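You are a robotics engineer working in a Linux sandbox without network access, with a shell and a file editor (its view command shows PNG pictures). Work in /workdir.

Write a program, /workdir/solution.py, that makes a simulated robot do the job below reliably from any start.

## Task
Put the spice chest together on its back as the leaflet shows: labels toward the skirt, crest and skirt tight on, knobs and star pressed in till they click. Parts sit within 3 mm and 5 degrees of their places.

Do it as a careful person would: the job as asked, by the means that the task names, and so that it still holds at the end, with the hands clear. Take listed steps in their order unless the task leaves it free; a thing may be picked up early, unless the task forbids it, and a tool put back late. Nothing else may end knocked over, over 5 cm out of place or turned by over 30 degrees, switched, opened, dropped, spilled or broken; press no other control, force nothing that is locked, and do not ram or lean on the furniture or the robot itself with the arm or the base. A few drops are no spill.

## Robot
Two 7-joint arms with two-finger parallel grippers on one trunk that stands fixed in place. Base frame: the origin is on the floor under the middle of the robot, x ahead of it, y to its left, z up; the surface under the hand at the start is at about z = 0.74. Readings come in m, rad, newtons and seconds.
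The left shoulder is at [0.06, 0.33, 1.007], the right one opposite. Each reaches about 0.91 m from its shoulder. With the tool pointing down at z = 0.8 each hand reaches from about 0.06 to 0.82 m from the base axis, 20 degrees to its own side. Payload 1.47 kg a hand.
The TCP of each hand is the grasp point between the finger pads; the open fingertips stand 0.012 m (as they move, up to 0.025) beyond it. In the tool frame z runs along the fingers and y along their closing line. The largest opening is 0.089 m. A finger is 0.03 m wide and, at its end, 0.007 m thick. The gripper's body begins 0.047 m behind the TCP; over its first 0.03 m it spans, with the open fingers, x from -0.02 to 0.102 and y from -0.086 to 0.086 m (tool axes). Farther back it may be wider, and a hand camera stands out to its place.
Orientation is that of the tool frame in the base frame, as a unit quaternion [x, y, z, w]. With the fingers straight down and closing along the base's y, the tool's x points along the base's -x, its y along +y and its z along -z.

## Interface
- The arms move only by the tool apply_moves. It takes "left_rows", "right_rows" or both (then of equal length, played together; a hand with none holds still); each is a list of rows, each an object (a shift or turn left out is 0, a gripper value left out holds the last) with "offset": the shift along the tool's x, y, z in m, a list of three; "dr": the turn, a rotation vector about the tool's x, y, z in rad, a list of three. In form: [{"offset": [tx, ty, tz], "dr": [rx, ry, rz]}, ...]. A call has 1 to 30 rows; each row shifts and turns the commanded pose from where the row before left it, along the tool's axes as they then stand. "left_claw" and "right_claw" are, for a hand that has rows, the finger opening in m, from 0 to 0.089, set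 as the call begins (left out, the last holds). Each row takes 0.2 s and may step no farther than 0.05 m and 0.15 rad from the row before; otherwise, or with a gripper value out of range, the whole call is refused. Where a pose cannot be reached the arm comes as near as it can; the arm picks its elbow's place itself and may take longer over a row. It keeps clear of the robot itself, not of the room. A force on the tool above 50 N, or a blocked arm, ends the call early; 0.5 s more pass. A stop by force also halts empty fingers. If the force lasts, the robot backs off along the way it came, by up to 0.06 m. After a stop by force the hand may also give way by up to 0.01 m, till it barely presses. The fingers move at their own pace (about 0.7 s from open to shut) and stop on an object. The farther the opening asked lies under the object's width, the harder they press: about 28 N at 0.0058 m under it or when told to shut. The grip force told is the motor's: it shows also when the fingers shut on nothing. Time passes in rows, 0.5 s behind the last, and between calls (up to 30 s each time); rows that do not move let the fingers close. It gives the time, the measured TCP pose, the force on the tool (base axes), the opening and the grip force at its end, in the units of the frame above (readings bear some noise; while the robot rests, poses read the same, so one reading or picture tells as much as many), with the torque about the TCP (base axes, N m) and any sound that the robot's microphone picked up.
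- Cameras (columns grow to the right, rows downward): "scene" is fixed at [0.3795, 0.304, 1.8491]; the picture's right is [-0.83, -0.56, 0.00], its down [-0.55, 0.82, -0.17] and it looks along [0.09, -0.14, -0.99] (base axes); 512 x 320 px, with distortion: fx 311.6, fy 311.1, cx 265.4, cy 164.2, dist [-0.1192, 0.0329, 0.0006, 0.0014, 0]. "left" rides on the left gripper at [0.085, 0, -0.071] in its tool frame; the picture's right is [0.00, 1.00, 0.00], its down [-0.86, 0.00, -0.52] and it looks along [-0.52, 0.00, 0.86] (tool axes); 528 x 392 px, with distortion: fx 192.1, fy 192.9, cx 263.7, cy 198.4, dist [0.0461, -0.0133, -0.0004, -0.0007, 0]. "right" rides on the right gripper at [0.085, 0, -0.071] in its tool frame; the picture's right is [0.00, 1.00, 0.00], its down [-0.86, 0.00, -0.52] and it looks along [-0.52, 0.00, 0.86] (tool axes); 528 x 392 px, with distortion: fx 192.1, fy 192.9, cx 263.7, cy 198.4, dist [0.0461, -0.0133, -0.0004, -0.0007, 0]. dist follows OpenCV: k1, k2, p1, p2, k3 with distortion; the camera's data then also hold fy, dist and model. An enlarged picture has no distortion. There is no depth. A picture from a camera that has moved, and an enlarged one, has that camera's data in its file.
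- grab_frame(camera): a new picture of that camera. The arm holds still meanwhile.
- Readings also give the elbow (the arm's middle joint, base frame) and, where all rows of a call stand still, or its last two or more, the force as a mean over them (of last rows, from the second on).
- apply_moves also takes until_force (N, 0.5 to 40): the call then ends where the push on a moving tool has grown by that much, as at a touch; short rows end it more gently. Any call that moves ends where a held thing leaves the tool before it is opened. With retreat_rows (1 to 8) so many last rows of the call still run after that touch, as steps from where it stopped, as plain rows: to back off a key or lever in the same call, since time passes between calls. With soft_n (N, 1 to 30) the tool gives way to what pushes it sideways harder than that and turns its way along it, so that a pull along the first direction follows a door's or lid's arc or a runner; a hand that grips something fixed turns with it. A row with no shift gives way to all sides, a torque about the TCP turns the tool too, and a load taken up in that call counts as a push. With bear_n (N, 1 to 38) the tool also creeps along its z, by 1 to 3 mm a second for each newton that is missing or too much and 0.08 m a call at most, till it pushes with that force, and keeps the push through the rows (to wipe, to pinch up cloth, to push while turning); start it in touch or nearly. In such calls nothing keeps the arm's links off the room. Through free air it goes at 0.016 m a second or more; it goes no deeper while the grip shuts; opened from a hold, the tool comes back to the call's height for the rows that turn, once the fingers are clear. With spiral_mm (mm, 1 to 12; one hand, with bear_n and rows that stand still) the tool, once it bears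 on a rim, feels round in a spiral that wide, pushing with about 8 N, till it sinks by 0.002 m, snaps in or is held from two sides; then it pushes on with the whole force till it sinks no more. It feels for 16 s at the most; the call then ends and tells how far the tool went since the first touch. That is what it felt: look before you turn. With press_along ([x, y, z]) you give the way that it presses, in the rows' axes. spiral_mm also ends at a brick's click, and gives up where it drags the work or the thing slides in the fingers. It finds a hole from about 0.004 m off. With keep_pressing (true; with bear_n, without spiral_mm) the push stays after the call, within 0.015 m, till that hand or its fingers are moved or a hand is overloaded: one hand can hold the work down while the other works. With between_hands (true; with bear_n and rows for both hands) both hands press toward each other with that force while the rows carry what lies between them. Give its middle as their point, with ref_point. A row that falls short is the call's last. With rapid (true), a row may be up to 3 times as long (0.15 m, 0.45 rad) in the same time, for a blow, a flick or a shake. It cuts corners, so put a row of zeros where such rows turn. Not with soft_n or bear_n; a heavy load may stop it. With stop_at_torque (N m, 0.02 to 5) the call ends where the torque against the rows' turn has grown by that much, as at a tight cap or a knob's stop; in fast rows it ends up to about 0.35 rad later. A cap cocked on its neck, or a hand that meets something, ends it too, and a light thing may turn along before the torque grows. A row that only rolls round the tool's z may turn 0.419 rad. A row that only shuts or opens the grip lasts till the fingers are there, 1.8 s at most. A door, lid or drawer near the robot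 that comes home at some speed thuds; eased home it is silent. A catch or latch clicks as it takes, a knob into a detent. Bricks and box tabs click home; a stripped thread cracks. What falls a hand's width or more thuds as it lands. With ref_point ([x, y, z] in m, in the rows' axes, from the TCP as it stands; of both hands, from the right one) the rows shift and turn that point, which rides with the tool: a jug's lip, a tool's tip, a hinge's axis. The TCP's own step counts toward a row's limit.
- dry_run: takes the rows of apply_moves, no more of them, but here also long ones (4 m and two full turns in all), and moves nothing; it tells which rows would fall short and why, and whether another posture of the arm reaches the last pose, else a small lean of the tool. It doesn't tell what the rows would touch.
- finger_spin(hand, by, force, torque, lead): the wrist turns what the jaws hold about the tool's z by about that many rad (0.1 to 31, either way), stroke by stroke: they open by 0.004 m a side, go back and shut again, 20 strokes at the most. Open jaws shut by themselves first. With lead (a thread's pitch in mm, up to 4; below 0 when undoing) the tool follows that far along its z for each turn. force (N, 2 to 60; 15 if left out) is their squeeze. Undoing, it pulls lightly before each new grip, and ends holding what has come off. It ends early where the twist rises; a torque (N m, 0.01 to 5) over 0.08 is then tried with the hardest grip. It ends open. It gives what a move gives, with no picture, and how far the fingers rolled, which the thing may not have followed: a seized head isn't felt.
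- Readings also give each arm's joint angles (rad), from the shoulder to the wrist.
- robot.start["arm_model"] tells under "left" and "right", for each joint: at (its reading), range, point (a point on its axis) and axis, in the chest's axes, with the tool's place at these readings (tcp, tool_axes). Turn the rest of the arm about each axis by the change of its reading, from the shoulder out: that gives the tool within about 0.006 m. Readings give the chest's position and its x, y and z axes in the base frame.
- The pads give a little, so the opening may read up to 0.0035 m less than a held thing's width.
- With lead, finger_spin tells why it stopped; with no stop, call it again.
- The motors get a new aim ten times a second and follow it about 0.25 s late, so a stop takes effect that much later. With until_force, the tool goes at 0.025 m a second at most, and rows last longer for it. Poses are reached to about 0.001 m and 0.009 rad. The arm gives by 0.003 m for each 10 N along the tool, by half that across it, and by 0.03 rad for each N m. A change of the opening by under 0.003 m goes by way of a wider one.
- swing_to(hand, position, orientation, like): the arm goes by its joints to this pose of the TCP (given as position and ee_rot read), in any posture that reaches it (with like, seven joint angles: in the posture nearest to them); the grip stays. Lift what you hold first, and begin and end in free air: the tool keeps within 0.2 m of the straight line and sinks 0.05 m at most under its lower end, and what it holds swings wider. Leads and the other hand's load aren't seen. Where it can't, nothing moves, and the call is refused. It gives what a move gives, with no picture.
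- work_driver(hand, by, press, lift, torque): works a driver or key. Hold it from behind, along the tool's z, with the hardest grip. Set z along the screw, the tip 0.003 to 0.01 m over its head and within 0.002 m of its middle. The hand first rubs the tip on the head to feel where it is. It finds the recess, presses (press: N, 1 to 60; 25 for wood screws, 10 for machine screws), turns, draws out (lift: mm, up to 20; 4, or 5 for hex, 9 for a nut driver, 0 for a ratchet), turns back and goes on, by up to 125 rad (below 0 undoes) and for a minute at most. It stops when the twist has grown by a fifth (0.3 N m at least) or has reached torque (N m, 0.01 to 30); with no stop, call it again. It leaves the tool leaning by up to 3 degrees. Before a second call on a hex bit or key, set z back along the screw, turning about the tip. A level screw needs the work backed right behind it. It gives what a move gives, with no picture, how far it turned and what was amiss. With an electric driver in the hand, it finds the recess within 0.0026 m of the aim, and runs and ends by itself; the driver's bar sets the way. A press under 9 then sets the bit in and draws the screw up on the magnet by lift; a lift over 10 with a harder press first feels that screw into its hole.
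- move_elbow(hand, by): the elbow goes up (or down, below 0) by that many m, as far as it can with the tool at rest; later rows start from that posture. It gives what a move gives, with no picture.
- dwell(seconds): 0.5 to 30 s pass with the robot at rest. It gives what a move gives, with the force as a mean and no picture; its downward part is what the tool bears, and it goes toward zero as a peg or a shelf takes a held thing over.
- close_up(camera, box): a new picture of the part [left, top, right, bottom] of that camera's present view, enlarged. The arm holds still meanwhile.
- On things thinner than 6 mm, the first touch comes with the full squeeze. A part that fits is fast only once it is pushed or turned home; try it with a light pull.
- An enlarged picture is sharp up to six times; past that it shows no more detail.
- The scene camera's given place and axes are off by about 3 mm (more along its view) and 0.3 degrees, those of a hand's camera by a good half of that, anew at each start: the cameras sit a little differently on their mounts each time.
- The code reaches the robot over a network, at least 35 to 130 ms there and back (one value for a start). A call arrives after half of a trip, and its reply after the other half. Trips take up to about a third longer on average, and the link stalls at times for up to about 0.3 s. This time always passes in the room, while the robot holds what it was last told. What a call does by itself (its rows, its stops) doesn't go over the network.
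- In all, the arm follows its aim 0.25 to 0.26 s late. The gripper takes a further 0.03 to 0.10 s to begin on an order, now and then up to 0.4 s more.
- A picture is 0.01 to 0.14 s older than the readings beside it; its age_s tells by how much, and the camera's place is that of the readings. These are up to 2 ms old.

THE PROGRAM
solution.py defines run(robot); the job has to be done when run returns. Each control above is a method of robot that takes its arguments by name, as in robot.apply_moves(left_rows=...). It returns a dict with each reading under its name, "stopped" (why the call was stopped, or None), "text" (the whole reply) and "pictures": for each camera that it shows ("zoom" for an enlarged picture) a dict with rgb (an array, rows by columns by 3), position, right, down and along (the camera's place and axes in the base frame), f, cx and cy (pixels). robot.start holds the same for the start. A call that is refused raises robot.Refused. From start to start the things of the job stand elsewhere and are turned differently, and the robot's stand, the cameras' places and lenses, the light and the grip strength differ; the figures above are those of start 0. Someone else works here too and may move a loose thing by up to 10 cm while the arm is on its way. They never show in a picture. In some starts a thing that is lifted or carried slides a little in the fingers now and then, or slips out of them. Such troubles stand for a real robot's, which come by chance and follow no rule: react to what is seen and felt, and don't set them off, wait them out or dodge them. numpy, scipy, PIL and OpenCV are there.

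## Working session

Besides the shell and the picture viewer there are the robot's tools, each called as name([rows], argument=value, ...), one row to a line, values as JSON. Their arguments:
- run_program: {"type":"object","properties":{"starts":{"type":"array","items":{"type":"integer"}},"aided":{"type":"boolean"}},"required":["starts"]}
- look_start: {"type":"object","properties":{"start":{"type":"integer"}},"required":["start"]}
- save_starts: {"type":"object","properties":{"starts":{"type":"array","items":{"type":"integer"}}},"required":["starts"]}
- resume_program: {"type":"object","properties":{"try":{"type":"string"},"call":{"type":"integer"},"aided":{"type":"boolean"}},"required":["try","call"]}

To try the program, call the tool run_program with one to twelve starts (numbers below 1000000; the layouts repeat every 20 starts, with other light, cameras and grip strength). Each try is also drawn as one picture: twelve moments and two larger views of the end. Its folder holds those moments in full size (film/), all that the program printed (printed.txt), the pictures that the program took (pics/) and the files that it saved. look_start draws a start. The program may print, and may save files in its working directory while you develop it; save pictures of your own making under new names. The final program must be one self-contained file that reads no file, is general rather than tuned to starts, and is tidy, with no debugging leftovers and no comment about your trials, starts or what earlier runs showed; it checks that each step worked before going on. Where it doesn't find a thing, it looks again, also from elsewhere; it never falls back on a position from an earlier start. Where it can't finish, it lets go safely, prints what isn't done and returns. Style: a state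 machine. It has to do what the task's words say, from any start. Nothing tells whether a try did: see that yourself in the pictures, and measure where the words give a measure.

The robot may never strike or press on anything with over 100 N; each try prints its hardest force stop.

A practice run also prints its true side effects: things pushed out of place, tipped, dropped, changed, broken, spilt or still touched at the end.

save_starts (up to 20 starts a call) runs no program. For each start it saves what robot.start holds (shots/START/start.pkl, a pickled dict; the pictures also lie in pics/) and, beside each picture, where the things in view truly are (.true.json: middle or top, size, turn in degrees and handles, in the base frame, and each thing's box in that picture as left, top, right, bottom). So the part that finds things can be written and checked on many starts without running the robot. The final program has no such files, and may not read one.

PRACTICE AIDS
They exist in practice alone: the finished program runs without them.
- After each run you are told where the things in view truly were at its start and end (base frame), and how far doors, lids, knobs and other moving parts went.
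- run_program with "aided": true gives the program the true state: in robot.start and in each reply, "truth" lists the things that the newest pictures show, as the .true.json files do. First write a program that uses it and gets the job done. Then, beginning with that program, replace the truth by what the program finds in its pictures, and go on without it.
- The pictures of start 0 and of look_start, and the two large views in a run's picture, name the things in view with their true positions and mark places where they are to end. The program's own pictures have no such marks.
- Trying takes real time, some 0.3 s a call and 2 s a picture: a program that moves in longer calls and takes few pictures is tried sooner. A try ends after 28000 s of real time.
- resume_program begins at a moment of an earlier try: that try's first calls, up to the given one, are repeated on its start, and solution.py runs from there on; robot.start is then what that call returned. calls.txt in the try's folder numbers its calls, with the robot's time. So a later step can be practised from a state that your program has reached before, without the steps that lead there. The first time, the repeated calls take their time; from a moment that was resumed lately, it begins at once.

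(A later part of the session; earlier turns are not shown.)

```bash
cd /workdir && cat src/60_scene.py
```

```text
# ---------------------------------------------------------------------------------------------
# The scene: what stands where
# ---------------------------------------------------------------------------------------------

class Relief:
    """Maps of the table, seen from above."""

    CELL = 2 * MM
    CORNER = np.array([0.05, -0.8])
    SIZE = (560, 880)

    @classmethod
    def cells(cls, points):
        index = ((points[..., :2] - np.float32(cls.CORNER)) / np.float32(cls.CELL) + 0.5).astype(np.int32)
        return np.clip(index[..., 0], 0, cls.SIZE[0] - 1), np.clip(index[..., 1], 0, cls.SIZE[1] - 1)

    @classmethod
    def points(cls, window, height):
        """The points of those cells that two slices pick."""
        x, y = [cls.CORNER[i] + np.arange(cls.SIZE[i])[window[i]] * cls.CELL for i in (0, 1)]
        return np.stack(np.broadcast_arrays(x[:, None], y, height), -1)

    @classmethod
    def window(cls, points, margin=0.0, stride=1):
        low, high = cls.cells(points.min(0) - margin), cls.cells(points.max(0) + margin)
        return tuple(slice(a, b + 1, stride) for a, b in zip(low, high))

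    @classmethod
    def grown(cls, heights, margin):
        size = 2 * round(margin / cls.CELL) + 1
        return cv2.dilate(heights, cv2.getStructuringElement(cv2.MORPH_ELLIPSE, (size, size)))

    @classmethod
    def depth(cls, heights, points):
        """How far the deepest of each set of points lies under the heights."""
        return (heights[cls.cells(points)] - points[..., 2]).max(-1)

    @classmethod
    def inside(cls, mask):
        """How far each cell lies inside the mask."""
        return cv2.distanceTransform(np.uint8(mask), cv2.DIST_L2, 5) * cls.CELL


LEVEL = np.array([6, 6, 0.3, 0.5, 0.5, 80]) * MM
ASKEW = np.array([6, 6, 4, 100, 100, 80]) * MM
SEATED = np.array([1.2, 1.2, 5, 30, 30, 50]) * MM
MOUNTED = np.array([3, 3, 5, 5, 5, 5]) * MM
EVERYWHERE = np.array([[0.2, -0.6, 0], [1.02, 0.8, 0]])


class Scene:
    """The things of the job, and the table that they stand on."""

    def __init__(self):
        self.rack = Thing('rack', Kind(rack_shape()))
        self.stand = Thing('peg board', Kind(stand_shape()))
        self.case = Thing('case', case_kind())
        self.long = Thing('long divider', divider_kind(long_divider_shape(), 30, (52, 70, 88)))
        short, knob = divider_kind(short_divider_shape(), 21, (36, 48)), knob_kind()
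        self.shorts = [Thing('short divider', short) for _ in range(2)]
        self.crest = Thing('crest', board_kind(CREST_OUTLINE, [hole(0, 28.5, 16, 5)]))
        self.skirt = Thing('skirt', board_kind(SKIRT_OUTLINE))
        self.drawers = [Thing(colour + ' drawer', drawer_kind(colour))
                        for colour in ('red', 'yellow', 'green', 'blue', 'cream', 'brown')]
        self.star = Thing('star', star_kind())
        self.knobs = [Thing('knob', knob) for _ in range(6)]
        self.dividers, self.boards, self.pegs = [self.long, *self.shorts], [self.crest, self.skirt], [self.star, *self.knobs]
        self.fixtures = [self.rack, self.stand]
        self.things = [self.case, self.rack, self.stand, *self.drawers, *self.boards, *self.dividers, *self.pegs]
        for divider, slot in zip(self.dividers, RACK_SLOTS):
            divider.put(shift(0, slot * MM, 8 * MM), self.rack)
        self.bare = self.off_table = None
        self.unknown = np.full(Relief.SIZE, TABLE, np.float32)
        self.patches = {}

    def standing(self, but=()):
        """The things that stand by themselves at a known place."""
        return [thing for thing in self.things
                if thing.host is None and thing.frame is not None and not thing.held and thing not in but]

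    def patch(self, thing):
        """The window of the maps that a thing covers, and the heights of its top there."""
        key = thing.shape, thing.frame.tobytes()
        if self.patches.get(thing, (None,))[0] != key:
            window = Relief.window(thing.corners, Relief.CELL)
            back = inverse(thing.frame)
            origins = place(back, Relief.points(window, TABLE + 1))
            depths = thing.shape.pierce(origins, -back[:3, 2], 0.5 * MM).min(-1)
            self.patches[thing] = key, window, TABLE + 1 - depths
        return self.patches[thing][1:]

    def heights(self, but=()):
        heights = np.full(Relief.SIZE, TABLE, np.float32)
        for thing in self.standing(but):
            window, top = self.patch(thing)
            heights[window] = np.maximum(heights[window], top)
        return heights

    def map_table(self, views):
        """Finds the bare table top. What stands behind it, like the leaflet, is taken to rise steeply."""
        points = Relief.points(np.s_[::2, ::2], TABLE)
        votes, voters = 0, 0
        for sight in self.sights(None, views):
            agreement, telling = sight.agreement(points, COLOUR['table'])
            weight = telling * norm(points - sight.eye) ** -4
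            votes, voters = votes + weight * (agreement > 0.3), voters + weight
        seen = cv2.resize(cv2.blur(np.float32(votes > 0.55 * voters), (5, 5)), Relief.SIZE[::-1]) > 0.6
        covered = Relief.grown(self.heights(), 10 * MM) > TABLE
        ground = Relief.inside(Relief.inside(~(seen | covered)) < 25 * MM) > 25 * MM
        patches = ndimage.label(Relief.inside(ground) > 15 * MM)[0]
        self.bare = ground & (Relief.inside(patches != np.bincount(patches[patches > 0]).argmax()) < 25 * MM)
        outline = cv2.convexHull(cv2.findNonZero(np.uint8(self.bare)))
        self.off_table = Relief.inside(cv2.fillConvexPoly(np.ones(Relief.SIZE, np.uint8), outline, 0))
        rows = np.arange(Relief.SIZE[0])[:, None]
        behind = np.maximum.accumulate(np.where(Relief.inside(self.bare) > 0, rows, -1))
        rise = np.maximum(2.1 * (rows - behind) * Relief.CELL * (behind >= 0), 0.4 * Relief.inside(~self.bare))
        front = np.median(self.bare.argmax(0)[self.bare.any(0)])
        self.unknown = np.float32(TABLE + np.minimum(rise, 0.28) * (rows > front))

    def sights(self, thing, views):
        others = {other: other.frame for other in self.standing()}
        return [Sight(view, [(other.shape, frame) for other, frame in {**others, **view.loads}.items() if other is not thing])
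                for view in views]

    @staticmethod
    def clearest(sights, shape, frame, least=0.25):
        """The sights, three at most, that show most of a shape in that pose, and at least that share of it."""
        points = place(frame, shape.faces[::5, 0])
        shown = np.array([sight.lookup(points)[2].mean() for sight in sights])
        worth = shown ** 2 / np.array([norm(sight.eye - points.mean(0)) for sight in sights])
        return [sights[i] for i in np.argsort(-worth)[:3] if shown[i] > least and worth[i] > 0.4 * worth.max()]

    def refit(self, thing, views, frame=None, slack=LEVEL, least=0.06):
        """Fits a thing near to where it should be. None if the views don't show that place."""
        frame = thing.frame if frame is None else frame
        sights = self.clearest(self.sights(thing, views), thing.shape, frame, least)
        return fit_edges(thing.shape, frame, sights, np.eye(3), slack) if sights else None

    def likely_places(self, thing, sights, region, heights, count):
        """Points on top of the heights round which the views show the thing's colour."""
        shape = thing.shape
        stride = int(np.clip(shape.radius / 5 / Relief.CELL, 1, 6))
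        window = Relief.window(region, 0, stride)
        floor = cv2.erode(heights, np.ones((5, 5), np.uint8))[window]
        tints = {COLOUR[piece.shape.colour] for piece in [thing, *thing.guests]}
        blur, blobs = 0.3 * shape.radius / (stride * Relief.CELL), []
        for height in np.unique(place(thing.kind.rests, shape.heart[None])[:, 0, 2].round(2)):
            points = Relief.points(window, floor + height)
            votes, weights = 0, 0
            for sight in sights:
                agreement, telling = np.max([sight.agreement(points, tint) for tint in tints], 0)
                weight = norm(points - sight.eye) ** -3
                votes, weights = votes + weight * agreement, weights + weight * telling
            share = np.float32(np.clip(votes / (weights + 10), 0, 1))
            blobs.append(cv2.GaussianBlur(share, (0, 0), blur) - cv2.GaussianBlur(share, (0, 0), 2.2 * blur))
        blob = np.max(blobs, 0) * np.interp(self.off_table[window], (0.015, 0.04, 0.15), (1, 0.3, 0))
        peaks = (blob == ndimage.maximum_filter(blob, int(5 * blur))) & (blob > 0.02)
        return Relief.points(window, floor)[peaks][np.argsort(-blob[peaks])[:count]]

    def fit_at(self, thing, sights, point, enough=CONVINCING):
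        """The best fit of a thing that lies in any way round a point of some level surface, or in a crack there."""
        shape, kind = thing.shape, thing.kind
        rests = pose(-place(kind.rests, shape.heart[None])[:, 0] * (1, 1, 0)) @ kind.rests
        sights = self.clearest(sights, shape, pose(point) @ rests[0])
        if not sights:
            return Fit(pose(point))
        step = 0.2 * shape.radius
        offsets = np.arange(-2, 3) * step
        places = pose(point) @ shift(offsets[:, None], offsets).reshape(-1, 4, 4)
        fits = []
        for i, rest in enumerate(rests):
            span = 2 * np.pi / (kind.symmetry if i == 0 and not thing.guests else 1)
            poses = product(places, turn(Z, np.arange(0, span - 0.01, 20 * DEG)), rest)
            frames = match_colours(shape, poses, sights, SLIDING, 0.7 * step, 4 if i == 0 else 2)
            fits += [fit_edges(shape, frame, sights, np.eye(3), LEVEL) for frame in frames]
            if max(fit.merit for fit in fits) > enough:
                break
        best = max(fits, key=lambda fit: fit.merit)
        at_the_edge = not self.bare[Relief.window(point[None], 15 * MM)].all()
        if 0.6 < best.merit < CONVINCING and (at_the_edge or thing not in self.pegs):
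            askew = fit_edges(shape, best.frame, sights, np.eye(3), ASKEW, (4 * MM, 2.5 * MM, 1.5 * MM))
            if askew.merit > max(best.merit + 0.08, 0.88):
                return askew
        return best

    def fit_leaning(self, thing, sights, point):
        """The best fit of a thing that has fallen against another one round a point."""
        shape = thing.shape
        sights = self.clearest(sights, shape, pose(point - shape.heart * (1, 1, 0)))
        if not sights:
            return Fit(pose(point))
        rolls = np.arange(-150, 181, 30) if thing.kind.tumbles else np.arange(-90, 91, 30)
        attitudes = product(round_the_clock(18), turn(Y, np.radians([-20, 0, 20])), turn(X, rolls * DEG),
                            round_the_clock(4)[:2 if thing in self.drawers else 1])
        hearts, soles = place(attitudes, shape.heart[None])[:, 0], place(attitudes, shape.corners)[..., 2].min(-1)
        step = 0.2 * shape.radius
        offsets = np.arange(-2, 3) * step
        poses = product(pose(point), shift(offsets[:, None], offsets), pose(-np.c_[hearts[:, :2], soles]) @ attitudes)
        fits = [fit_edges(shape, frame, sights, np.eye(3), ASKEW, (4 * MM, 2.5 * MM, 1.5 * MM))
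                for frame in match_colours(shape, poses, sights, TOPPLING, 0.7 * step, 4)]
        return max(fits, key=lambda fit: fit.merit)

    def hunt(self, things, views, region):
        """Looks for things of one kind in a region, and notes where they are."""
        first, sights = things[0], self.sights(things[0], views)
        heights, fits = self.heights(), []

        def outside_others(fit):
            return np.mean(Relief.depth(heights, place(fit.frame, first.shape.faces[:, :1])) > 6 * MM) < 0.08

        count, fallen = 2 * len(things) + 6, any(thing.handled for thing in things) and first not in self.knobs
        points = list(self.likely_places(first, sights, region, heights, count))
        if fallen:
            lids = cv2.morphologyEx(heights, cv2.MORPH_CLOSE, np.ones((55, 55), np.uint8))
            points[:0] = [point for point in self.likely_places(first, sights, region, lids, 2)
                          if point[2] > TABLE + 0.05]
        for point in points:
            fits += filter(outside_others, [self.fit_at(first, sights, point)])
            if sum(fit.merit > CONVINCING for fit in fits) == len(things):
                break
        if fallen and all(fit.outline < 0.8 for fit in fits):
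            leaning = filter(outside_others, [self.fit_leaning(first, sights, point) for point in points[:4]])
            fits += [fit for fit in leaning if fit.outline > 0.68 and fit.merit > CONVINCING
                     and place(fit.frame, first.shape.corners)[:, 2].min() > TABLE - 4 * MM]
        missing = list(things)
        for fit in sorted(fits, key=lambda fit: -fit.merit):
            taken = any(norm(thing.frame[:3, 3] - fit.frame[:3, 3]) < thing.shape.radius
                        for thing in things if thing not in missing)
            if missing and fit.sure and not taken:
                missing.pop().put(fit.frame)

    def hunt_lost(self, views, region=EVERYWHERE, but=()):
        lost = [thing for thing in self.things if thing.host is None and thing.frame is None and thing not in but]
        for _, group in itertools.groupby(lost, lambda thing: thing.shape):
            self.hunt(list(group), views, region)

    def track(self, thing, views, least=0.06):
        """The best fit of a thing within a centimetre of where it should be. None if the views don't show that place."""
        best = self.refit(thing, views, least=least)
        if best is None:
            return None
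        for step in 7 * MM * np.array([X, Y, -X, -Y]):
            fit = self.refit(thing, views, thing.frame @ pose(step))
            if fit and fit.merit > best.merit + 0.02:
                best = fit
        return self.refit(thing, views, best.frame) or best

    def confirm(self, thing, views):
        """Tells whether the views show a thing about where it should be, and if so notes its exact pose."""
        fit = self.track(thing, views)
        if fit and fit.good:
            thing.put(fit.frame)
        return bool(fit and fit.good)

    def identify(self, thing, views):
        """Like confirm, but also tries the other ways in which the thing may lie about there."""
        best = self.track(thing, views)
        if best is None:
            return False
        if best.merit < CONVINCING or (thing.kind.tumbles and not thing.guests):
            heart = place(thing.frame, thing.shape.heart[None])[0]
            floor = max(thing.corners[:, 2].min(), TABLE)
            other = self.fit_at(thing, self.sights(thing, views), np.r_[heart[:2], floor], enough=np.inf)
            if other.sure and other.merit > best.merit + 0.02:
                best = other
        if best.good:
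            thing.put(best.frame)
            if thing in self.drawers and not thing.guests and lean(thing.frame) < 0.2 and self.is_turned(thing, views):
                thing.turn_round()
        return best.good

    def is_turned(self, drawer, views):
        """Whether a drawer's knob hole, which is dark and lies off the middle, shows on the wrong side of it."""
        patch = shift(0, 4.3 * MM, DRAWER_HEIGHT) @ round_the_clock(6) @ shift(x=1.8 * MM)
        points = place(drawer.frame @ round_the_clock(2), patch[:, :3, 3])
        contrast = 0
        for sight in self.sights(drawer.root, views):
            if sight.lookup(points)[2].all():
                light = sample(sight.view.tones()[..., 0], sight.view.project(points)[0]).mean(-1)
                contrast += light[0] - light[1]
        return contrast > 0.35

    def review(self, views, region=EVERYWHERE):
        """Checks all things in a region against new views, and looks for those that aren't where they were.

        A part that has fallen comes first, since it may hide others.
        """
        self.hunt_lost(views, region, [thing for thing in self.things if not thing.handled])
        fallen = [thing for thing in self.things if thing.handled and thing.frame is None]
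        for thing in self.standing():
            if np.all((region[0, :2] < thing.middle[:2]) & (thing.middle[:2] < region[1, :2])):
                fit = self.track(thing, views, 0.25)
                if fit:
                    thing.put(fit.frame if fit.good or (fallen and fit.merit > 0.55) else None)
        self.hunt_lost(views, region)

    def adjust(self, views, lenses):
        """Refines how the cameras sit on their mounts, together with the poses of all things that they show."""
        things = self.standing()
        unknowns = [*lenses, *things]
        slack = np.ravel([MOUNTED] * len(lenses) + [LEVEL] * len(things))
        change = np.ravel([untwist(lens.error) for lens in lenses] + [np.zeros(6)] * len(things))
        for reach in (3 * MM, 2 * MM, 1.5 * MM):
            profiles, motions = [], []
            for thing in things:
                for sight in self.sights(thing, views):
                    if edges := sight.edge_profiles(thing.shape, thing.frame, reach):
                        rows = np.zeros((len(edges.points), len(unknowns), 6))
                        rows[:, unknowns.index(thing)] = edges.motions(thing.middle, np.eye(3))
                        rows[:, unknowns.index(sight.view.lens)] = -edges.motions(sight.eye, sight.view.frame[:3, :3])
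                        profiles.append(edges)
                        motions.append(rows.reshape(len(rows), -1))
            if not profiles:
                return
            step = Edges.join(profiles).settle(np.concatenate(motions), reach, slack, change)[0]
            change += step
            for unknown, own in zip(unknowns, step.reshape(-1, 6)):
                if unknown in lenses:
                    unknown.error = unknown.error @ twist(own)
                else:
                    unknown.put(about(unknown.middle, np.eye(3), own) @ unknown.frame)

    def explore(self, views, lenses):
        """Makes the first sense of the table: the large things set the cameras right for the small ones."""
        for _ in range(2):
            self.map_table(views)
            self.hunt_lost(views, but=self.pegs)
        self.adjust(views, lenses)
        self.map_table(views)
        self.review(views)
        self.map_table(views)

    def fit_in_hand(self, thing, view, tool):
        """Fits a held thing, which may have slid down between the pads or, less likely, swivelled."""
        shape, axes, sights = thing.shape, tool[:3, :3], self.sights(thing, [view])
        slack = np.array([1.5, 0.5, 2, 8, 0.7 / shape.radius, 12]) * MM
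        best, pads = Fit(thing.frame), tool[:3, 3] + 15 * MM * axes[:, 2]
        for pitch in sorted(np.arange(-24, 25, 8) * DEG, key=abs):
            for slide in np.arange(0, 24, 3) * MM:
                start = about(pads, axes, [0, 0, 0, 0, pitch, 0]) @ raised(thing.frame, -slide)
                fit = fit_edges(shape, start, sights, axes, slack, (2.5 * MM, 1.2 * MM))
                if fit.pinned + fit.merit > best.pinned + best.merit + 0.1:
                    best = fit
            if best.good:
                break
        return best
```

```bash
cd /workdir && cat src/80_job.py
```

```text
# ---------------------------------------------------------------------------------------------
# The job
# ---------------------------------------------------------------------------------------------

MEETING = shift(0.48, 0, 0.97)      # where one hand passes a part to the other


class State(enum.Enum):
    """Each state is handled by the method of Job that has its name, which returns the next state."""
    SURVEY = 'look over the whole table'
    SEARCH = 'look round one place'
    CHOOSE = 'decide what comes next'
    APPROACH = 'go over a part and look at it'
    GRIP = 'grip it and lift it'
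    CARRY = 'take it over its next place and look at both'
    HAND_OVER = 'pass a divider that lay flat to the other hand, which pinches its faces'
    LEVEL = 'set a divider straight in the fingers'
    PLACE = 'put it in or down, and let go'
    CHECK = 'see that it is where it should be'
    PRESS = 'press it home from above'
    NUDGE = 'push free a part that cannot be gripped as it lies'
    PUSH = 'push a board onto the case'
    INSPECT = 'look over the finished chest'
    RECOVER = 'get clear after a setback'
    STOP = 'let go and stand clear'


class Job:
    """The state machine."""

    PATIENCE = 14       # setbacks with one part before the job is given up
    MOST_STEPS = 500    # the whole job takes about 150
    TIGHT = 2.2 * MM    # a board whose gap looks narrower than this is on

    def __init__(self, robot):
        self.rig, self.scene = Rig(robot), Scene()
        self.pilot, self.planner = Pilot(self.rig, self.scene), Planner(self.scene, self.rig.arms)
        scene = self.scene
        self.steps = [[scene.long], scene.shorts, scene.boards, scene.drawers, [scene.star], scene.knobs]
        self.done, self.pressed = set(), set()
        self.setbacks, self.moves = collections.Counter(), collections.Counter()
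        self.surveys = self.looks = 0
        self.squared_up = False
        self.part = self.stance = self.shove = None
        self.goals, self.must_stop = [], False
        self.tumbled = self.crooked = False
        self.focus = None       # where to search

    def run(self):
        state = State.SURVEY
        for _ in range(self.MOST_STEPS):
            if state is State.STOP:
                break
            try:
                state = getattr(self, state.name.lower())()
            except (Setback, self.rig.robot.Refused) as setback:
                state = self.note(setback, State.RECOVER)
        self.stop()

    def note(self, setback, state):
        """Counts a setback; goes on with that state unless there were too many."""
        print(f'{self.part.name if self.part else "table"}: {setback}')
        self.setbacks[self.part] += 1
        return state if self.setbacks[self.part] <= self.PATIENCE else State.STOP

    # Where the parts belong

    def board_seat(self, board):
        return turn(Z, 0 if board is self.scene.crest else np.pi) @ shift(y=CASE_SIDE)

    def board_offset(self, board):
        """How a board lies off its seat: along the case, away from it, and turned."""
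        return untwist(inverse(self.scene.case.frame @ self.board_seat(board)) @ board.frame)[[0, 1, 5]]

    def lined_up(self, board):
        if board.frame is None or lean(board.frame) > 3 * DEG:
            return False
        along, gap, angle = self.board_offset(board)
        return abs(along) < 12 * MM and -6 * MM < gap < 65 * MM and abs(angle) < 8 * DEG

    def is_on(self, board, play):
        return self.lined_up(board) and self.board_offset(board)[1] < play

    def seats(self, part):
        """The free spots in which a part may end."""
        scene = self.scene
        if part in scene.boards:
            return [Spot(self.board_seat(part) @ shift(y=gap), scene.case, cost=5 * (gap - BOARD_GAPS[0]))
                    for gap in BOARD_GAPS]
        if part is scene.star:
            seat = Spot(shift(0, 28.5 * MM, BOARD_THICKNESS - PEG), scene.crest, PEG, 4 * MM, open_side=Y)
            return [seat] if scene.crest in self.done else []
        if part in scene.knobs:
            return [Spot(shift(0, 4 * MM, DRAWER_HEIGHT - PEG), drawer, PEG, 4 * MM) for drawer in scene.drawers
                    if drawer in self.done and drawer.guests in ([], [part])]
        if part in scene.drawers:
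            row, column = divmod(scene.drawers.index(part), 3)
            locals_, drop = [shift((column - 1) * CELL_X, (1 - 2 * row) * CELL_Y)], 27 * MM
        elif part in scene.shorts:
            taken = [other.local[0, 3] for other in scene.shorts if other in self.done]
            locals_ = [shift(x) @ turn(Z, np.pi / 2) for x in (-GROOVE, GROOVE) if all(x * t < 0 for t in taken)]
            drop = 27 * MM
        else:
            locals_, drop = [np.eye(4)], 0
        return [Spot(raised(local, CASE_FLOOR), scene.case, CASE_TOP - CASE_FLOOR, drop) for local in locals_]

    # Finding things

    def survey(self):
        scene, views = self.scene, []
        for arm in self.rig.lookers:
            own = self.pilot.survey(arm, self.surveys)
            if not self.surveys:
                calibrate(arm.lens, own)
            views += own
        if not self.surveys:
            scene.explore(views, [arm.lens for arm in self.rig.arms])
        else:
            scene.review(views)
        self.surveys += 1
        self.adopt(views)
        return self.resume()

    def search(self):
        known = self.scene.standing()
        views = self.pilot.look_round(np.r_[self.focus[:2], TABLE + 0.02])
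        self.scene.review(views, self.focus + np.array([[-0.17], [0.17]]))
        self.adopt(views)
        wanted = known + [self.scene.case] + [self.part] * (self.part is not None)
        return State.SURVEY if any(thing.frame is None for thing in wanted) else self.resume()

    def adopt(self, views):
        """The part that was last handled may be in its place after all."""
        part = self.part
        if part is None or part is self.scene.case or part.host or part.held:
            return
        found = part.frame
        for spot in self.seats(part):
            if spot.depth and spot.host.frame is not None:
                part.put(spot.local, spot.host)
                near = (found is not None and norm(found[:2, 3] - part.frame[:2, 3]) < 7 * MM
                        and apart(found @ part.kind.twins, part.frame)[1].min() < 0.3)
                if near or self.proud(part, views) is not None:
                    return
        part.put(found)

    def resume(self):
        if self.rig.holder is None:
            return State.CHOOSE
        self.orient()
        if any(goal.host and goal.host.frame is None for goal in self.goals):
            return self.note('its place is not to be seen', State.SURVEY)
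        return State.CARRY

    def lost(self, thing, why):
        """Forgets where a thing is, to search round where it was."""
        self.focus = thing.middle
        self.done.discard(thing)
        self.pressed.discard(thing)
        thing.put(None)
        return self.note(why, State.SEARCH)

    def misses(self, thing, views):
        """Notes the exact pose of a thing, and with the case that of its boards. Returns a state if it isn't there."""
        scene, before = self.scene, thing.frame
        riders = [board for board in scene.boards if thing is scene.case and self.is_on(board, 2 * self.TIGHT)]
        if not scene.confirm(thing, views):
            self.focus = thing.middle
            return self.note(f'the {thing.name} is not where it was', State.SEARCH)
        for board in riders:
            board.put(thing.frame @ inverse(before) @ board.frame)
            fit = scene.refit(board, views, least=0.5)
            if fit and fit.merit > CONVINCING:
                board.put(fit.frame)
        return None

    # Deciding

    def choose(self):
        scene = self.scene
        self.part, self.looks = None, 0
        if scene.case.frame is None or scene.long.frame is None:
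            return self.note('the case or the long divider is not to be seen', State.SURVEY)
        self.orient()
        self.done -= {board for board in scene.boards if not self.is_on(board, 1.5 * self.TIGHT)}
        if 'pop' in self.rig.sounds:
            self.done -= set(scene.pegs)
            self.pressed -= set(scene.pegs)
        self.rig.sounds.clear()
        if self.case_is_free and (state := self.make_room()):
            return state
        self.reserve(scene.case.frame)
        for step in self.steps:
            parts = [part for part in step if part not in self.done]
            if parts:
                return self.begin(parts)
        return State.INSPECT

    @property
    def case_is_free(self):
        """Whether the case can still be lifted, and either side of it be taken for the top."""
        return not any(map(self.lined_up, self.scene.boards)) and not self.done & set(self.scene.drawers)

    def orient(self):
        """The case looks the same both ways round; a board that is on it tells which side is the top."""
        if self.scene.case.frame is not None and not self.scene.case.held and self.case_is_free:
            self.scene.case.turn_round()
            if self.case_is_free:
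                self.scene.case.turn_round()

    def reserve(self, site):
        gaps = {board: 0 if board in self.done else BOARD_GAPS[-1] for board in self.scene.boards}
        zones = [CASE_ZONE] + [zone for board, gap in gaps.items() for zone in self.planner.lane(board, gap)]
        self.planner.reserved = [(site, zone) for zone in zones]

    def make_room(self):
        """Sees to it that the case lies with room for both boards. Returns None once it does."""
        case = self.scene.case
        sites, staying = self.planner.sites()
        if self.moves[case] >= 4:
            sites, staying = sites[staying], staying[staying]
        for site, stays in zip(sites[:40:4], staying[:40:4]):
            if stays:
                if apart(site, case.frame)[1] > 1:
                    case.turn_round()
                return None
            self.reserve(site)
            blockers = [thing for thing, blocks in self.planner.blockers(site, [CASE_ZONE]).items() if blocks]
            if state := self.move_aside(blockers):
                return state
            if not blockers and self.take_on(case, [Spot(site)]):
                return State.APPROACH
        return None

    def begin(self, parts):
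        """Takes on one of the parts of a step or, if none can be moved, something that is in the way."""
        scene, case = self.scene, self.scene.case
        on_the_case = self.planner.blockers(case.frame, [CASE_ZONE], scene.boards)
        parts = [part for part in parts if part.handled and on_the_case.get(part)] or parts
        known = sorted((part for part in parts if part.frame is not None), key=lambda part: norm(part.middle - case.middle))
        if not known:
            self.part = parts[0]
            return self.note('it is not to be seen', State.SURVEY)
        for self.part in known:
            if self.part.host not in (None, *scene.fixtures):
                return State.PRESS
        in_the_way = []
        for part in known:
            if part in scene.boards:
                blocking = self.planner.blockers(case.frame, self.planner.lane(part), scene.boards if self.lined_up(part) else [part])
                in_the_way += [thing for thing in blocking if blocking[thing]]
                if self.lined_up(part):
                    self.part = part
                    return State.PUSH
                if any(blocking.values()):
                    continue
            if self.take_on(part, self.seats(part)):
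                return State.APPROACH
        return self.move_aside(in_the_way) or self.free(known)

    def free(self, parts):
        """Makes room round one of some parts that cannot be gripped, or pushes it away from its neighbours."""
        if state := self.shove_any([part for part in parts if part.handled]):
            return state
        for part in parts:
            middle, reach = np.r_[part.middle[:2], TABLE], (part.shape.radius + 0.04) / MM
            site, zone = pose(middle), ((-reach, -reach, -9), (reach, reach, 99))
            self.planner.reserved.append((site, zone))
            near = self.planner.blockers(site, [zone], [part, *self.done])
            if state := self.move_aside([thing for thing in near if near[thing]]):
                return state
            self.planner.reserved.pop()
        self.part = parts[0]
        return self.shove_any(parts) or self.lost(self.part.root, 'there is no way to move it')

    def move_aside(self, things):
        """Takes on one of the things, to get it out of the way. None is moved about for ever."""
        things = [thing for thing in things if self.moves[thing] < 3]
        if any(self.take_on(thing, self.seats(thing), must_stop=True) for thing in things):
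            return State.APPROACH
        return self.shove_any(things)

    def shove_any(self, things):
        for thing in things:
            self.shove = thing.host is None and self.planner.shove(thing)
            if self.shove:
                self.part = thing
                return State.NUDGE
        return None

    def take_on(self, part, goals, must_stop=False):
        """Makes a part the one to be moved next, if there is a way."""
        self.part, self.goals, self.must_stop = part, goals, must_stop
        return self.plan()

    def plan(self):
        """Finds the next stance. A drawer that has fallen over is stood up first, so that its label can be seen."""
        scene, part, goals = self.scene, self.part, self.goals
        if not part.held:
            self.tumbled = lean(part.frame) > 0.2
        if self.tumbled and part in scene.drawers:
            goals = [spot for spot in self.planner.stops(part) if lean(spot.frame) < 0.2]
        if self.tumbled and part in scene.dividers:
            goals = goals + self.meeting_spots()
        self.stance = self.planner.plan(part, goals, self.must_stop)
        return self.stance is not None

    def meeting_spots(self):
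        """Where a flat divider can be held out, with its upper edge toward an arm that reaches the case."""
        spans = {arm: norm((self.scene.case.middle - arm.chain.shoulder)[:2]) for arm in self.rig.arms}
        return [Spot(MEETING @ turn(X, -np.sign(arm.chain.shoulder[1]) * np.pi / 4),
                     cost=np.interp(span, (0.64, 0.74), (0.5, 4)), giver=self.rig.other(arm))
                for arm, span in spans.items() if span < 0.74]

    # Moving a part

    def hover(self):
        """The pose from which the hand looks before it goes down."""
        stance = self.stance
        if self.part.held:
            return raised(stance.tool, stance.spot.depth + 0.028)
        return raised(stance.tool, self.over_the_top() + 0.025)

    def over_the_top(self):
        """How far the hand has to rise from its grip to have the fingertips above the part."""
< truncated lines 328-378 >
...still held, and notes how it sits in the fingers."""
        if not arm.feels(arm.hold.width):
            raise Setback('it is no longer held as it was')
        fit = self.scene.fit_in_hand(self.part, arm.look(self.part.corners + np.array([[[-0.01]], [[0.01]]])), arm.tool)
        if fit.good:
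            arm.take(self.part, Grip(inverse(fit.frame) @ arm.tool, arm.hold.width))

    def carry(self):
        arm = self.rig.holder
        if self.crooked:
            return State.LEVEL
        if not self.plan():
            self.must_stop = not self.must_stop
            raise Setback('there is no way to put it down')
        self.pilot.travel(arm, self.hover())
        self.see_hold(arm)
        if self.stance.spot.giver:
            return State.HAND_OVER
        host = self.stance.spot.host
        if host and (state := self.misses(host.root, [arm.look()])):
            return state
        if not self.plan():
            raise Setback('there is no way to put it down')
        return State.PLACE if self.in_position(arm) else self.look_again(State.CARRY)

    def hand_over(self):
        part, giver = self.part, self.rig.holder
        taker = self.rig.other(giver)
        aside = shift(x=-8 * MM * np.sign(giver.hold.tool[0, 3]))
        grips = [Grip(aside @ grip.tool, grip.width) for grip in part.kind.grips if lean(grip.tool @ DOWN) < 0.1]
        joints, good = taker.chain.solve(part.frame @ np.array([grip.tool for grip in grips]))
        grip, back = grips[np.argmin(np.abs(joints[:, 6]) + 10 * ~good)], shift(z=-0.09)
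        tool, opening = part.frame @ grip.tool, grip.width + 0.02
        self.pilot.cross(taker, tool @ back, opening)
        if not taker.feel([tool @ shift(z=-0.035), tool], 5):
            taker.grip(0)
        if not taker.feels(grip.width):
            taker.grip(opening)
            taker.glide(tool @ back)
            raise Setback('the other hand did not get hold of it')
        hold = Grip(grip.tool @ pose((inverse(tool) @ taker.tool)[:3, 3] * (1, 0, 1)), grip.width)
        giver.grip(giver.width + GRIP_ROOM)
        giver.take(None, None)
        taker.take(part, hold)
        self.tumbled = self.must_stop = False
        giver.glide(giver.aim @ back)
        return State.CARRY

    def level(self):
        """Sets the divider's lower edge on the rim of the case, where it swivels level and shows how far it has slid."""
        part, arm, case = self.part, self.rig.holder, self.scene.case
        self.crooked = False
        rim = shift(y=57.5 * MM) if part is self.scene.long else shift(x=97.2 * MM) @ turn(Z, np.pi / 2)
        stance = self.planner.plan(part, [Spot(raised(twin @ rim, CASE_TOP), case) for twin in case.kind.twins])
        if stance is None or stance.spot.host is not case:
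            return State.CARRY
        self.pilot.travel(arm, raised(stance.tool, 0.04))
        if state := self.misses(case, [arm.look()]):
            self.crooked = True
            return state
        if not arm.feel([raised(stance.tool, 0.035), raised(stance.tool, -0.02)], 9, 0.015):
            raise Setback('it did not meet the rim of the case')
        resting = stance.spot.frame @ stance.twin
        unfelt = twist(untwist(inverse(resting) @ part.frame) * (1, 1, 0, 1, 0, 1))
        arm.take(part, Grip(inverse(resting @ unfelt) @ arm.tool, arm.hold.width))
        arm.rise(0.03)
        return State.CARRY

    def place(self):
        part, stance, arm, spot = self.part, self.stance, self.stance.arm, self.stance.spot
        self.rig.sounds.clear()
        # Should it not go in, a divider is levelled; anything else is put down and gripped anew.
        self.crooked = part in self.scene.dividers and spot.host is not None
        self.must_stop = not self.crooked
        if spot.depth:
            self.insert(arm, stance)
        else:
            arm.feel([raised(stance.tool, 0.015), raised(stance.tool, stance.lift - 1.5 * MM)], 4)
            if arm.tool[2, 3] > stance.tool[2, 3] + 8 * MM:
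                raise Setback('it met something on the way down')
        arm.grip(stance.opening)
        arm.take(None, None)
        part.put(*((spot.local @ stance.twin, spot.host) if spot.depth else (spot.frame @ stance.twin,)))
        arm.rise(self.over_the_top() - stance.lift + 0.03)
        return State.CHECK

    def lower(self, heights, force, speed=0.025):
        """Goes down to these heights over the spot, or till it meets that force. Tells the height reached."""
        arm, home = self.stance.arm, self.stance.tool
        if arm.feel(raised(home, np.array(heights)), force, speed):
            arm.aim = raised(home, arm.tool[2, 3] - home[2, 3])
        return arm.tool[2, 3] - home[2, 3]

    def rock(self, size, descent):
        arm, home = self.stance.arm, self.stance.tool
        arm.rock(raised(home, arm.aim[2, 3] - home[2, 3] - descent), self.stance.spot.frame[:3, :3], size)

    def insert(self, arm, stance):
        """Lowers the held part into its host, as far as the fingers can go with it."""
        spot, snug = stance.spot, self.part in self.scene.dividers
        leeway = 9 * MM if snug else 4.5 * MM
        met = self.lower([spot.depth + 12 * MM, spot.depth + 1.5 * MM], 5) > spot.depth + leeway + 2 * MM
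        if met and not self.clicked:
            raise Setback('it met something above its place')
        enough = stance.lift + leeway
        if snug:
            self.find_grooves(arm, stance)
            enough = max(enough, spot.depth / 2 + 4 * MM)
        force, speed = 9 if snug else 5, 0.025 if spot.depth > PEG else 0.008
        for size in (1.5 * MM, 2.5 * MM, 2.5 * MM, None):
            if self.clicked or self.lower([stance.lift or -1 * MM], force, speed) < enough or self.clicked:
                break
            if size is None:
                raise Setback('it does not go in')
            self.rock(size, 3 * MM)
        if not (snug or self.clicked):
            self.see_host(arm)

    def find_grooves(self, arm, stance):
        """Works both ends of a divider past the rim. It is drawn away from an end that catches."""
        across = stance.tool[:3, 1]
        self.rock(2.4 * MM, 7 * MM)
        for size in (3 * MM, 4 * MM):
            pitching = arm.torque @ across
            if abs(pitching) < 0.085 and arm.force[2] < 1.6:
                break
            away = pose(np.clip(pitching / 0.1, -1, 1) * 1.2 * MM * np.cross(across, Z))
            stance.grip = Grip(stance.grip.tool @ inverse(stance.tool) @ away @ stance.tool, stance.grip.width)
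            self.rock(size, 0)
        self.lower([stance.spot.depth - 12 * MM], 5, 0.012)
        if abs(arm.torque @ across) > 0.16:
            raise Setback('one end is caught on the rim')
        self.see_host(arm)

    def see_host(self, arm):
        """Makes sure that the host is still under the hand."""
        root = self.stance.spot.host.root
        fit = self.scene.refit(root, [arm.look()])
        if fit and fit.merit < 0.6 and not self.clicked:
            raise Setback(f'the {root.name} is not under it')

    def check(self):
        scene, part, views = self.scene, self.part, [self.rig.active.look()]
        if part.host is None:
            if part in scene.boards:
                scene.confirm(scene.case, views)
            return State.CHOOSE if scene.identify(part, views) else self.lost(part, 'it did not stay where it was put')
        if state := self.misses(part.root, views):
            return state
        if not self.clicked:
            proud = self.proud(part, views)
            if proud is None:
                proud = self.proud(part, self.pilot.look_round(part.middle, 0.18))
            if proud is None:
                return self.lost(part, 'it is not in its place')
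            if part.host in scene.fixtures:
                return State.CHOOSE
            if part not in self.pressed and (proud > 3 * MM or part in scene.pegs):
                return State.PRESS
        self.done.add(part)
        return State.CHOOSE

    def proud(self, part, views):
        """How far a part stands above its seat; None if it isn't in it, or is turned in it."""
        scene = self.scene
        with part.by_itself():
            fit = scene.refit(part, views, slack=SEATED)
        if not (fit and fit.good):
            return None
        offset = untwist(inverse(part.frame) @ fit.frame)
        turned = abs(offset[5]) > 4 * DEG and part not in scene.knobs
        if part in scene.drawers and not part.guests:
            with part.by_itself():
                part.put(fit.frame)
                turned |= scene.is_turned(part, views)
        return None if norm(offset[:2]) > 3.5 * MM or turned else offset[2]

    @property
    def clicked(self):
        """Whether the part in hand is a peg that has been heard to take."""
        return self.part in self.scene.pegs and bool(self.rig.sounds) and self.rig.sounds[-1] != 'pop'

    def press(self):
        scene, part = self.scene, self.part
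        tilts = np.radians(either_way(0, 15, 30, 45))
        touches = product(shift(z=part.kind.shape.corners[:, 2].max()), round_the_clock(12), DOWN,
                          turn(Y, tilts) @ shift(x=14 * MM * np.sign(tilts), z=-fingertip(0)))
        ways = part.frame @ shift(z=np.array([0.005, 0.03])) @ touches[:, None]
        arm, way = Surroundings(scene).best_way(self.rig.arms, ways)
        touch = inverse(part.frame) @ raised(way[0], -0.005)
        self.pilot.travel(arm, way[1], 0)
        if state := self.misses(part.root, [arm.look()]):
            return state
        home = part.frame @ touch
        arm.feel(raised(home, 0.012), 3)
        for force in (5, 10):
            arm.feel(raised(home, -0.012), force, 0.012)
            if self.clicked:
                break
        height = arm.tool[2, 3] - home[2, 3]
        arm.rise(0.035 - height)
        arm.grip(Arm.WIDEST / 2)
        if abs(height) > 3 * MM and not self.clicked:
            return self.note('it did not go home', State.CHECK)
        self.pressed.add(part)
        return State.CHECK

    def nudge(self):
        arm, (above, behind, end) = self.shove
        self.moves[self.part] += 1
        self.part.handled = True
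        self.pilot.travel(arm, above, 0)
        if not arm.feel(behind, 4) or arm.tool[2, 3] < behind[2, 3] + 2.5 * MM:
            arm.feel(raised(end, arm.aim[2, 3] - end[2, 3]), 8)
            self.part.put(pose(arm.aim[:3, 3] - behind[:3, 3]) @ self.part.frame)
            arm.glide(pose(6 * MM * unit(behind[:3, 3] - end[:3, 3])) @ arm.aim)
        arm.rise(0.08)
        return self.lost(self.part, 'it had to be pushed free')

    def push(self):
        scene, board = self.scene, self.part

        def ways():
            along, gap, _ = self.board_offset(board)
            behind = board.kind.grips[0].width + np.array([gap + 24 * MM, gap + 24 * MM, 10.5 * MM])
            points = shift(along * np.array([1, 1, 0.5]), behind, fingertip(0) + np.array([0.045, 3.5 * MM, 3.5 * MM]))
            return scene.case.frame @ self.board_seat(board) @ points @ (turn(Z, [[np.pi / 2], [-np.pi / 2]]) @ DOWN)

        arm, way = Surroundings(scene, [board]).best_way(self.rig.arms, ways())
        if state := self.see_board(arm):
            return state
        if not self.lined_up(board):
            return self.note('it no longer lies before its place', State.CHOOSE)
        way = min(ways(), key=lambda other: apart(other[0], way[0])[1])
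        self.pilot.travel(arm, way[0])
        if arm.feel(way[1], 5) and arm.tool[2, 3] > way[1, 2, 3] + 3 * MM:
            raise Setback('the fingers met something behind it')
        arm.feel(way[2], 14)
        back = pose(8 * MM * unit(way[1, :3, 3] - way[2, :3, 3])) @ arm.aim
        arm.glide([back, raised(back, 0.03)], 0.06)
        board.put(scene.case.frame @ self.board_seat(board))
        if state := self.see_board(arm):
            return state
        along, gap, angle = self.board_offset(board)
        if abs(along) > 2.5 * MM or gap > self.TIGHT or abs(angle) > 1.5 * DEG:
            return self.note('it is not tight on', State.CHOOSE)
        self.done.add(board)
        return State.CHOOSE

    def see_board(self, arm):
        """Looks at case and board from over their joint. Returns the next state if one of them is gone."""
        case, board = self.scene.case, self.part
        joint = case.frame @ self.board_seat(board)
        tools = joint @ shift(0, 0.01, 0.145) @ turn(Z, np.radians([0, 45, 90, 135, 180])) @ DOWN
        self.pilot.travel(arm, Surroundings(self.scene).best_way([arm], tools[:, None])[1][0], 0)
        view = arm.look(np.r_[case.corners, board.corners])
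        return self.misses(case, [view]) or self.misses(board, [view])

    # The end

    def inspect(self):
        scene = self.scene
        if not self.squared_up:
            self.squared_up = True
            self.done -= set(scene.boards)
            return State.CHOOSE
        views = self.pilot.look_round(scene.case.middle, 0.22)
        for thing in scene.case, *scene.boards:
            if state := self.misses(thing, views):
                return state
        for self.part in scene.boards:
            if not self.is_on(self.part, self.TIGHT):
                self.done.discard(self.part)
                return self.note('it is no longer tight on', State.CHOOSE)
        for self.part in scene.drawers + scene.pegs:
            if self.proud(self.part, views) is None:
                self.squared_up = False
                return self.lost(self.part, 'it is no longer in its place')
        return State.STOP

    def recover(self):
        holder = self.rig.holder
        slipped = holder and holder.width < holder.hold.width - 5 * MM
        if slipped:
            holder.take(None, None)
        for arm in self.rig.arms:
            if arm.tool[2, 3] < TABLE + 0.15:
                arm.rise(0.05)
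        if slipped:
            holder.grip(Arm.WIDEST / 2)
            return self.lost(self.part, 'it has slipped out of the fingers')
        if self.part is None or self.part.frame is None:
            return State.SURVEY
        self.focus = self.part.middle
        return State.SEARCH

    def stop(self):
        def trying():
            return contextlib.suppress(Setback, self.rig.robot.Refused)

        if arm := self.rig.holder:
            with trying():
                if self.take_on(arm.load, [], must_stop=True):
                    self.pilot.travel(arm, self.hover())
            with trying():
                arm.feel(raised(arm.aim, -0.3), 4)
            with trying():
                arm.grip(arm.width + GRIP_ROOM)
            arm.take(None, None)
        for arm in self.rig.arms:
            with trying():
                self.pilot.park(arm)
        undone = [part.name for step in self.steps for part in step if part not in self.done]
        print('Not done: ' + ', '.join(undone) if undone else 'The spice chest is put together.')


def run(robot):
    Job(robot).run()
```

```bash
cd /workdir && cat /tmp/t8.py; cat dev/rp.py; cat dev/dbg.py; cat dev/x_plan.py dev/x_drop.py
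```

```text
import sys; sys.path.insert(0,'/workdir/dev')
from rp import *
cases=[('022_start51',[46,47],'green',(644,329)),('022_start53',None,'crest',(468,388)),('022_start49',[21,22],'short',(639,270)),('022_start40',[16,17],'long',(674,444)),('022_start45',[42,43],'short',(660,470)),('022_start50',[21,22],'short',(560,530)),('021_start41',[19,20],'long',(680,420)),('022_start43',None,'long',(560,250))]
import re
for run,ids,name,xy in [cases[int(a)] for a in sys.argv[1].split(',')]:
    if ids is None:
        L=open(f'/workdir/runs/{run}/log.txt').read().split('HOOK drop')[0]; n=int(re.findall(r' v (\d+)',L)[-1]); ids=[n+1,n+2]
    J,S,V=job(run,ids); t=[t for t in S.things if name in t.name and t.frame is None][0]; t.handled=True; t0=time.process_time()
    before=S.standing(); S.review(V,np.r_[xy,0]*MM+np.array([[-.17],[.17]]))
    tr=[(x['centre'],x['yaw'],x.get('tilt')) for x in V[-1].truth if name in x['name']]
    print(run,t.frame is not None and show(t.frame@pose(t.shape.middle)),tr,'lost',[x.name for x in before if x.frame is None],round(time.process_time()-t0))
    if t.frame is None: continue
    J.done|={x for x in S.shorts if x is not t and name=='short'}; t0=time.process_time()
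    s=J.choose(); print('   ',s.name,J.part.name,st(J.stance) if s is State.APPROACH else J.shove and (J.shove[0].side,[show(w@DOWN) for w in J.shove[1][1:]]),round(time.process_time()-t0))
"""job(run, view id): a Job with the scene as believed at that view"""
import os; os.environ['OMP_NUM_THREADS']='1'
from vt import *
import lib
class R:
    class Refused(Exception): pass
def job(run,ids,done=()):
    S,V=replay(run,ids); r=R(); r.start=pickle.load(open(glob.glob(f'/workdir/runs/{run}')[0]+'/start.pkl','rb'))
    old=lib.Scene; lib.Scene=lambda: S; J=Job(r); lib.Scene=old
    for t in S.things:
        if t.host is not None and t.root in (S.case,S.crest): J.done.add(t)
    for b in S.boards:
        if J.lined_up(b) and J.board_offset(b)[1]<.003: J.done.add(b)
    return J,S,V
def st(s): return s and (s.arm.side,show(s.tool@DOWN),'lift',round(s.lift*1000),'cost',round(s.cost,2))
# ---- development instrumentation (not part of the final program)
import pickle as _pk, time as _tm
_LOG=open('log.txt','w'); _T0=_tm.time(); _N=[0,0.0,0]; _J=[None]; _NOW=['']; _TRUTH=[None]
def _f(x):
    if isinstance(x,np.ndarray): return '('+' '.join(f'{v:.1f}' for v in x.ravel())+')'
    return f'{x:.2f}' if isinstance(x,(float,np.floating)) else str(x)
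def log(*a): print(f'[{_N[1]:4.0f} c{_N[2]}]',*map(_f,a),file=_LOG,flush=True)
def _show(T): return None if T is None else np.r_[T[:3,3]*1000,np.arctan2(T[1,0],T[0,0])/DEG,lean(T)/DEG]
def _delta(A,B): return untwist(inverse(A)@B)*np.r_[[1000]*3,[1/DEG]*3]
_call=Rig.call
def _logged(self,control,**k):
    try: r=_call(self,control,**k)
    except self.robot.Refused as e: log('    REFUSED',control,str(e)[:200]); raise
    _N[1]=r['time']; _N[2]+=1
    extra=[l for l in r['text'].split('\n') if l.strip() and not l.startswith(('time','left_','right_','chest','left joints','right joints'))]
    h='left' if 'left_rows' in k or k.get('hand')=='left' else 'right'
    if r['stopped'] or extra or 'until_force' in k or k.get(h+'_claw')==0:
        a=getattr(self,h); st=_J[0].stance
        log('    .',control[:5],h[0],len(k.get(h+'_rows',[])),(r['stopped'] or '')[:70],[e[:110] for e in extra if not r['stopped'] or r['stopped'] not in e] or '','F',a.force,'T',a.torque*10,'w',a.width*1000,
            'off',(a.tool[:3,3]-st.tool[:3,3])*1000 if _NOW[0] not in('press','push') and st and (st.spot.host is None or st.spot.host.frame is not None) else a.tool[:3,3]*1000)
    return r
Rig.call=_logged
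def _state():
    S=_J[0].scene; return [(t.local,t.host and S.things.index(t.host),t.held) for t in S.things]
_view=Arm.view
def _saved(self,picture):
    v=_view(self,picture); _N[0]+=1; _N[2]+=1; v.id=_N[0]
    d=dict(picture); d['rgb']=cv2.imencode('.png',picture['rgb'])[1]; d['cam']=self.side; d['truth']=_TRUTH[0]; d['time']=_N[1]; d['lens']=(self.lens.error,self.lens.table); d['things']=_state()
    d['state']={a.side+k:x for a in self.rig.arms for k,x in (('_grip_width',a.width),('_position',a.tool[:3,3]),('_ee_rot',Rotation.from_matrix(a.tool[:3,:3]).as_quat()))}
    _pk.dump(d,open(f'v{_N[0]:03d}.pkl','wb')); return v
Arm.view=_saved
_refit=Scene.refit; _track=Scene.track; _IN=[0]
def _fitlog(tag,thing,views,f):
    if len(views)<3 or not(f and f.good): log('    '+tag,thing.name,'v',views[-1].id,*(('ok' if f.good else 'BAD',f.outline,f.colour,_delta(thing.frame,f.frame)) if f else ('UNSEEN',)))
def _refit_logged(self,thing,views,frame=None,**k):
    f=_refit(self,thing,views,frame,**k)
    if frame is None and not _IN[0]: _fitlog('fit',thing,views,f)
    return f
def _track_logged(self,thing,views,least=0.06):
    _IN[0]=1; f=_track(self,thing,views,least); _IN[0]=0
    if least<.1 or f and (not f.good or apart(f.frame,thing.frame)[0]>.002): _fitlog('trk',thing,views,f)
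    return f
Scene.refit=_refit_logged; Scene.track=_track_logged
_inhand=Scene.fit_in_hand
def _inhand_logged(self,thing,view,tool):
    f=_inhand(self,thing,view,tool); log('    hand',thing.name,'v',view.id,'ok' if f.good else 'BAD',f.outline,f.colour,_delta(thing.frame,f.frame),'lean',lean(f.frame)/DEG); return f
Scene.fit_in_hand=_inhand_logged
_ident=Scene.identify
def _ident_logged(self,thing,views):
    a=thing.frame; r=_ident(self,thing,views)
    if r and (apart(a,thing.frame)[0]>.004 or apart(a,thing.frame)[1]>.15): log('    now',thing.name,_show(thing.frame))
    return r
Scene.identify=_ident_logged
_review=Scene.review
def _review_logged(self,views,region=EVERYWHERE):
    a=[t.local for t in self.things]; _review(self,views,region)
    for t,b in zip(self.things,a):
        if _J[0].surveys and t.host is None and (b is None or t.local is None or apart(b,t.local)[0]>.004): log('    found',t.name,_show(t.local))
Scene.review=_review_logged
_hunt=Scene.hunt_lost
def _hunt_logged(self,views,region=EVERYWHERE,but=()):
    a=[t for t in self.things if t.host is None and t.local is None and t not in but]; _hunt(self,views,region,but)
    if len(a)>6: log('    first hunt; missing',[t.name for t in a if t.local is None],'tipped',[(t.name,round(lean(t.local)/DEG)) for t in a if t.local is not None and lean(t.local)>.2])
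Scene.hunt_lost=_hunt_logged
_swing=Arm.swing
def _swing_logged(self,target,joints):
    if self.load: log('    loaded swing',joints-self.joints,np.array(apart(self.aim,target))*[1000,57])
    return _swing(self,target,joints)
Arm.swing=_swing_logged
_note=Job.note
def _note_logged(self,setback,state):
    log('SETBACK',self.part and self.part.name,':',setback); self.setbacks[self.part]+=1
    return state if self.setbacks[self.part]<=_PATIENCE and _N[1]<_LIMIT else State.STOP
Job.note=_note_logged; _PATIENCE=6; _LIMIT=1500; _WALL=3000
def _wrap(name):
    f=getattr(Job,name)
    def g(self):
        _J[0]=self; _NOW[0]=name; st=self.stance; t0=_tm.process_time()
        if name in('approach','carry','hand_over','level','press','push','search','survey','inspect','recover','stop'): log(name.upper(),self.part and self.part.name)
        if name in('grip','place'): log(name.upper(),self.part.name,st.arm.side[0],'tool',_show(st.tool@DOWN),'lift',st.lift*1000,'open',st.opening*1000,'cost',st.cost,st.spot.host.name if st.spot.host else 'table','GOAL'*(st.spot in self.goals))
        if name!='stop' and (_tm.time()-_T0>_WALL or _N[1]>_LIMIT): log('SETBACK out of time'); return State.STOP
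        try: return f(self)
        finally:
            if _tm.process_time()-t0>6: log('    cpu',name,_tm.process_time()-t0)
            if name in('push','inspect') and self.scene.case.frame is not None: log('    gaps',*[self.board_offset(b)*[1000,1000,57] for b in self.scene.boards if self.lined_up(b)])
            if name=='survey': _pk.dump({'frames':[t.local for t in self.scene.things],'bare':self.scene.bare,'unknown':self.scene.unknown},open(f'scene{self.surveys}.pkl','wb'))
    setattr(Job,name,g)
for _s in State: _wrap(_s.name.lower())
class _Spy:
    """records the truth of aided runs beside the views"""
    def __init__(s,r): s._r=r; s.start=r.start; s.Refused=r.Refused; _pk.dump({k:v for k,v in r.start.items()},open('start.pkl','wb'))
    def __getattr__(s,n):
        f=getattr(s._r,n)
        def g(**k):
            r=f(**k)
            if 'truth' in r and r.get('pictures'): _TRUTH[0]=r['truth']
            return r
        return g
PLAN=[(40,('long',.15)),(42,('long',.5)),(43,('long',.8)),(45,('short',.1)),(46,('short',.4)),(47,('short',.6)),(49,('short',.9)),(50,('drawer',.75)),(51,('drawer',.87)),(52,('drawer',.95)),(53,('crest',.5)),(55,('skirt',.6))]
# ---- practice hook: lets a part go during its first carry, ends the try once that part is in
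import os as _os
_S=int(_os.getcwd().split('start')[-1]); _DROPPED=[]
_PLAN={_k:_v for _k,_v in PLAN}
_carry=Job.carry
def _carry_drop(self):
    name,u=_PLAN[_S]; arm=self.rig.holder
    if not _DROPPED and name in self.part.name and self.plan() and (self.stance.spot in self.goals):
        _DROPPED.append(self.part); a,b=raised(arm.aim,.05),raised(self.hover(),.01)
        if u<0:
            log('HOOK pivot'); self.pilot.travel(arm,self.hover()); off=self.part.frame[:3,0]*(.05 if 'short' in name else .09)+self.part.frame[:3,1]*.012
            T=pose(off*.25)@self.stance.tool; arm.glide(raised(T,.075)); arm.glide(raised(T,.056+u),.02); arm.glide(raised(T,.085)); return State.CARRY
        T=a@twist(untwist(inverse(a)@b)*u); T[2,3]=max(a[2,3],b[2,3])
        self.pilot.travel(arm,T); arm.grip(arm.width+.02); arm.grip(0); log('HOOK drop at',_show(self.part.frame)); raise Setback('hook')
    return _carry(self)
Job.carry=_carry_drop
_choose=Job.choose
def _choose_end(self):
    if _DROPPED and (_DROPPED[0] in self.done): log('HOOK recovered'); return State.STOP
    return _choose(self)
Job.choose=_choose_end
```

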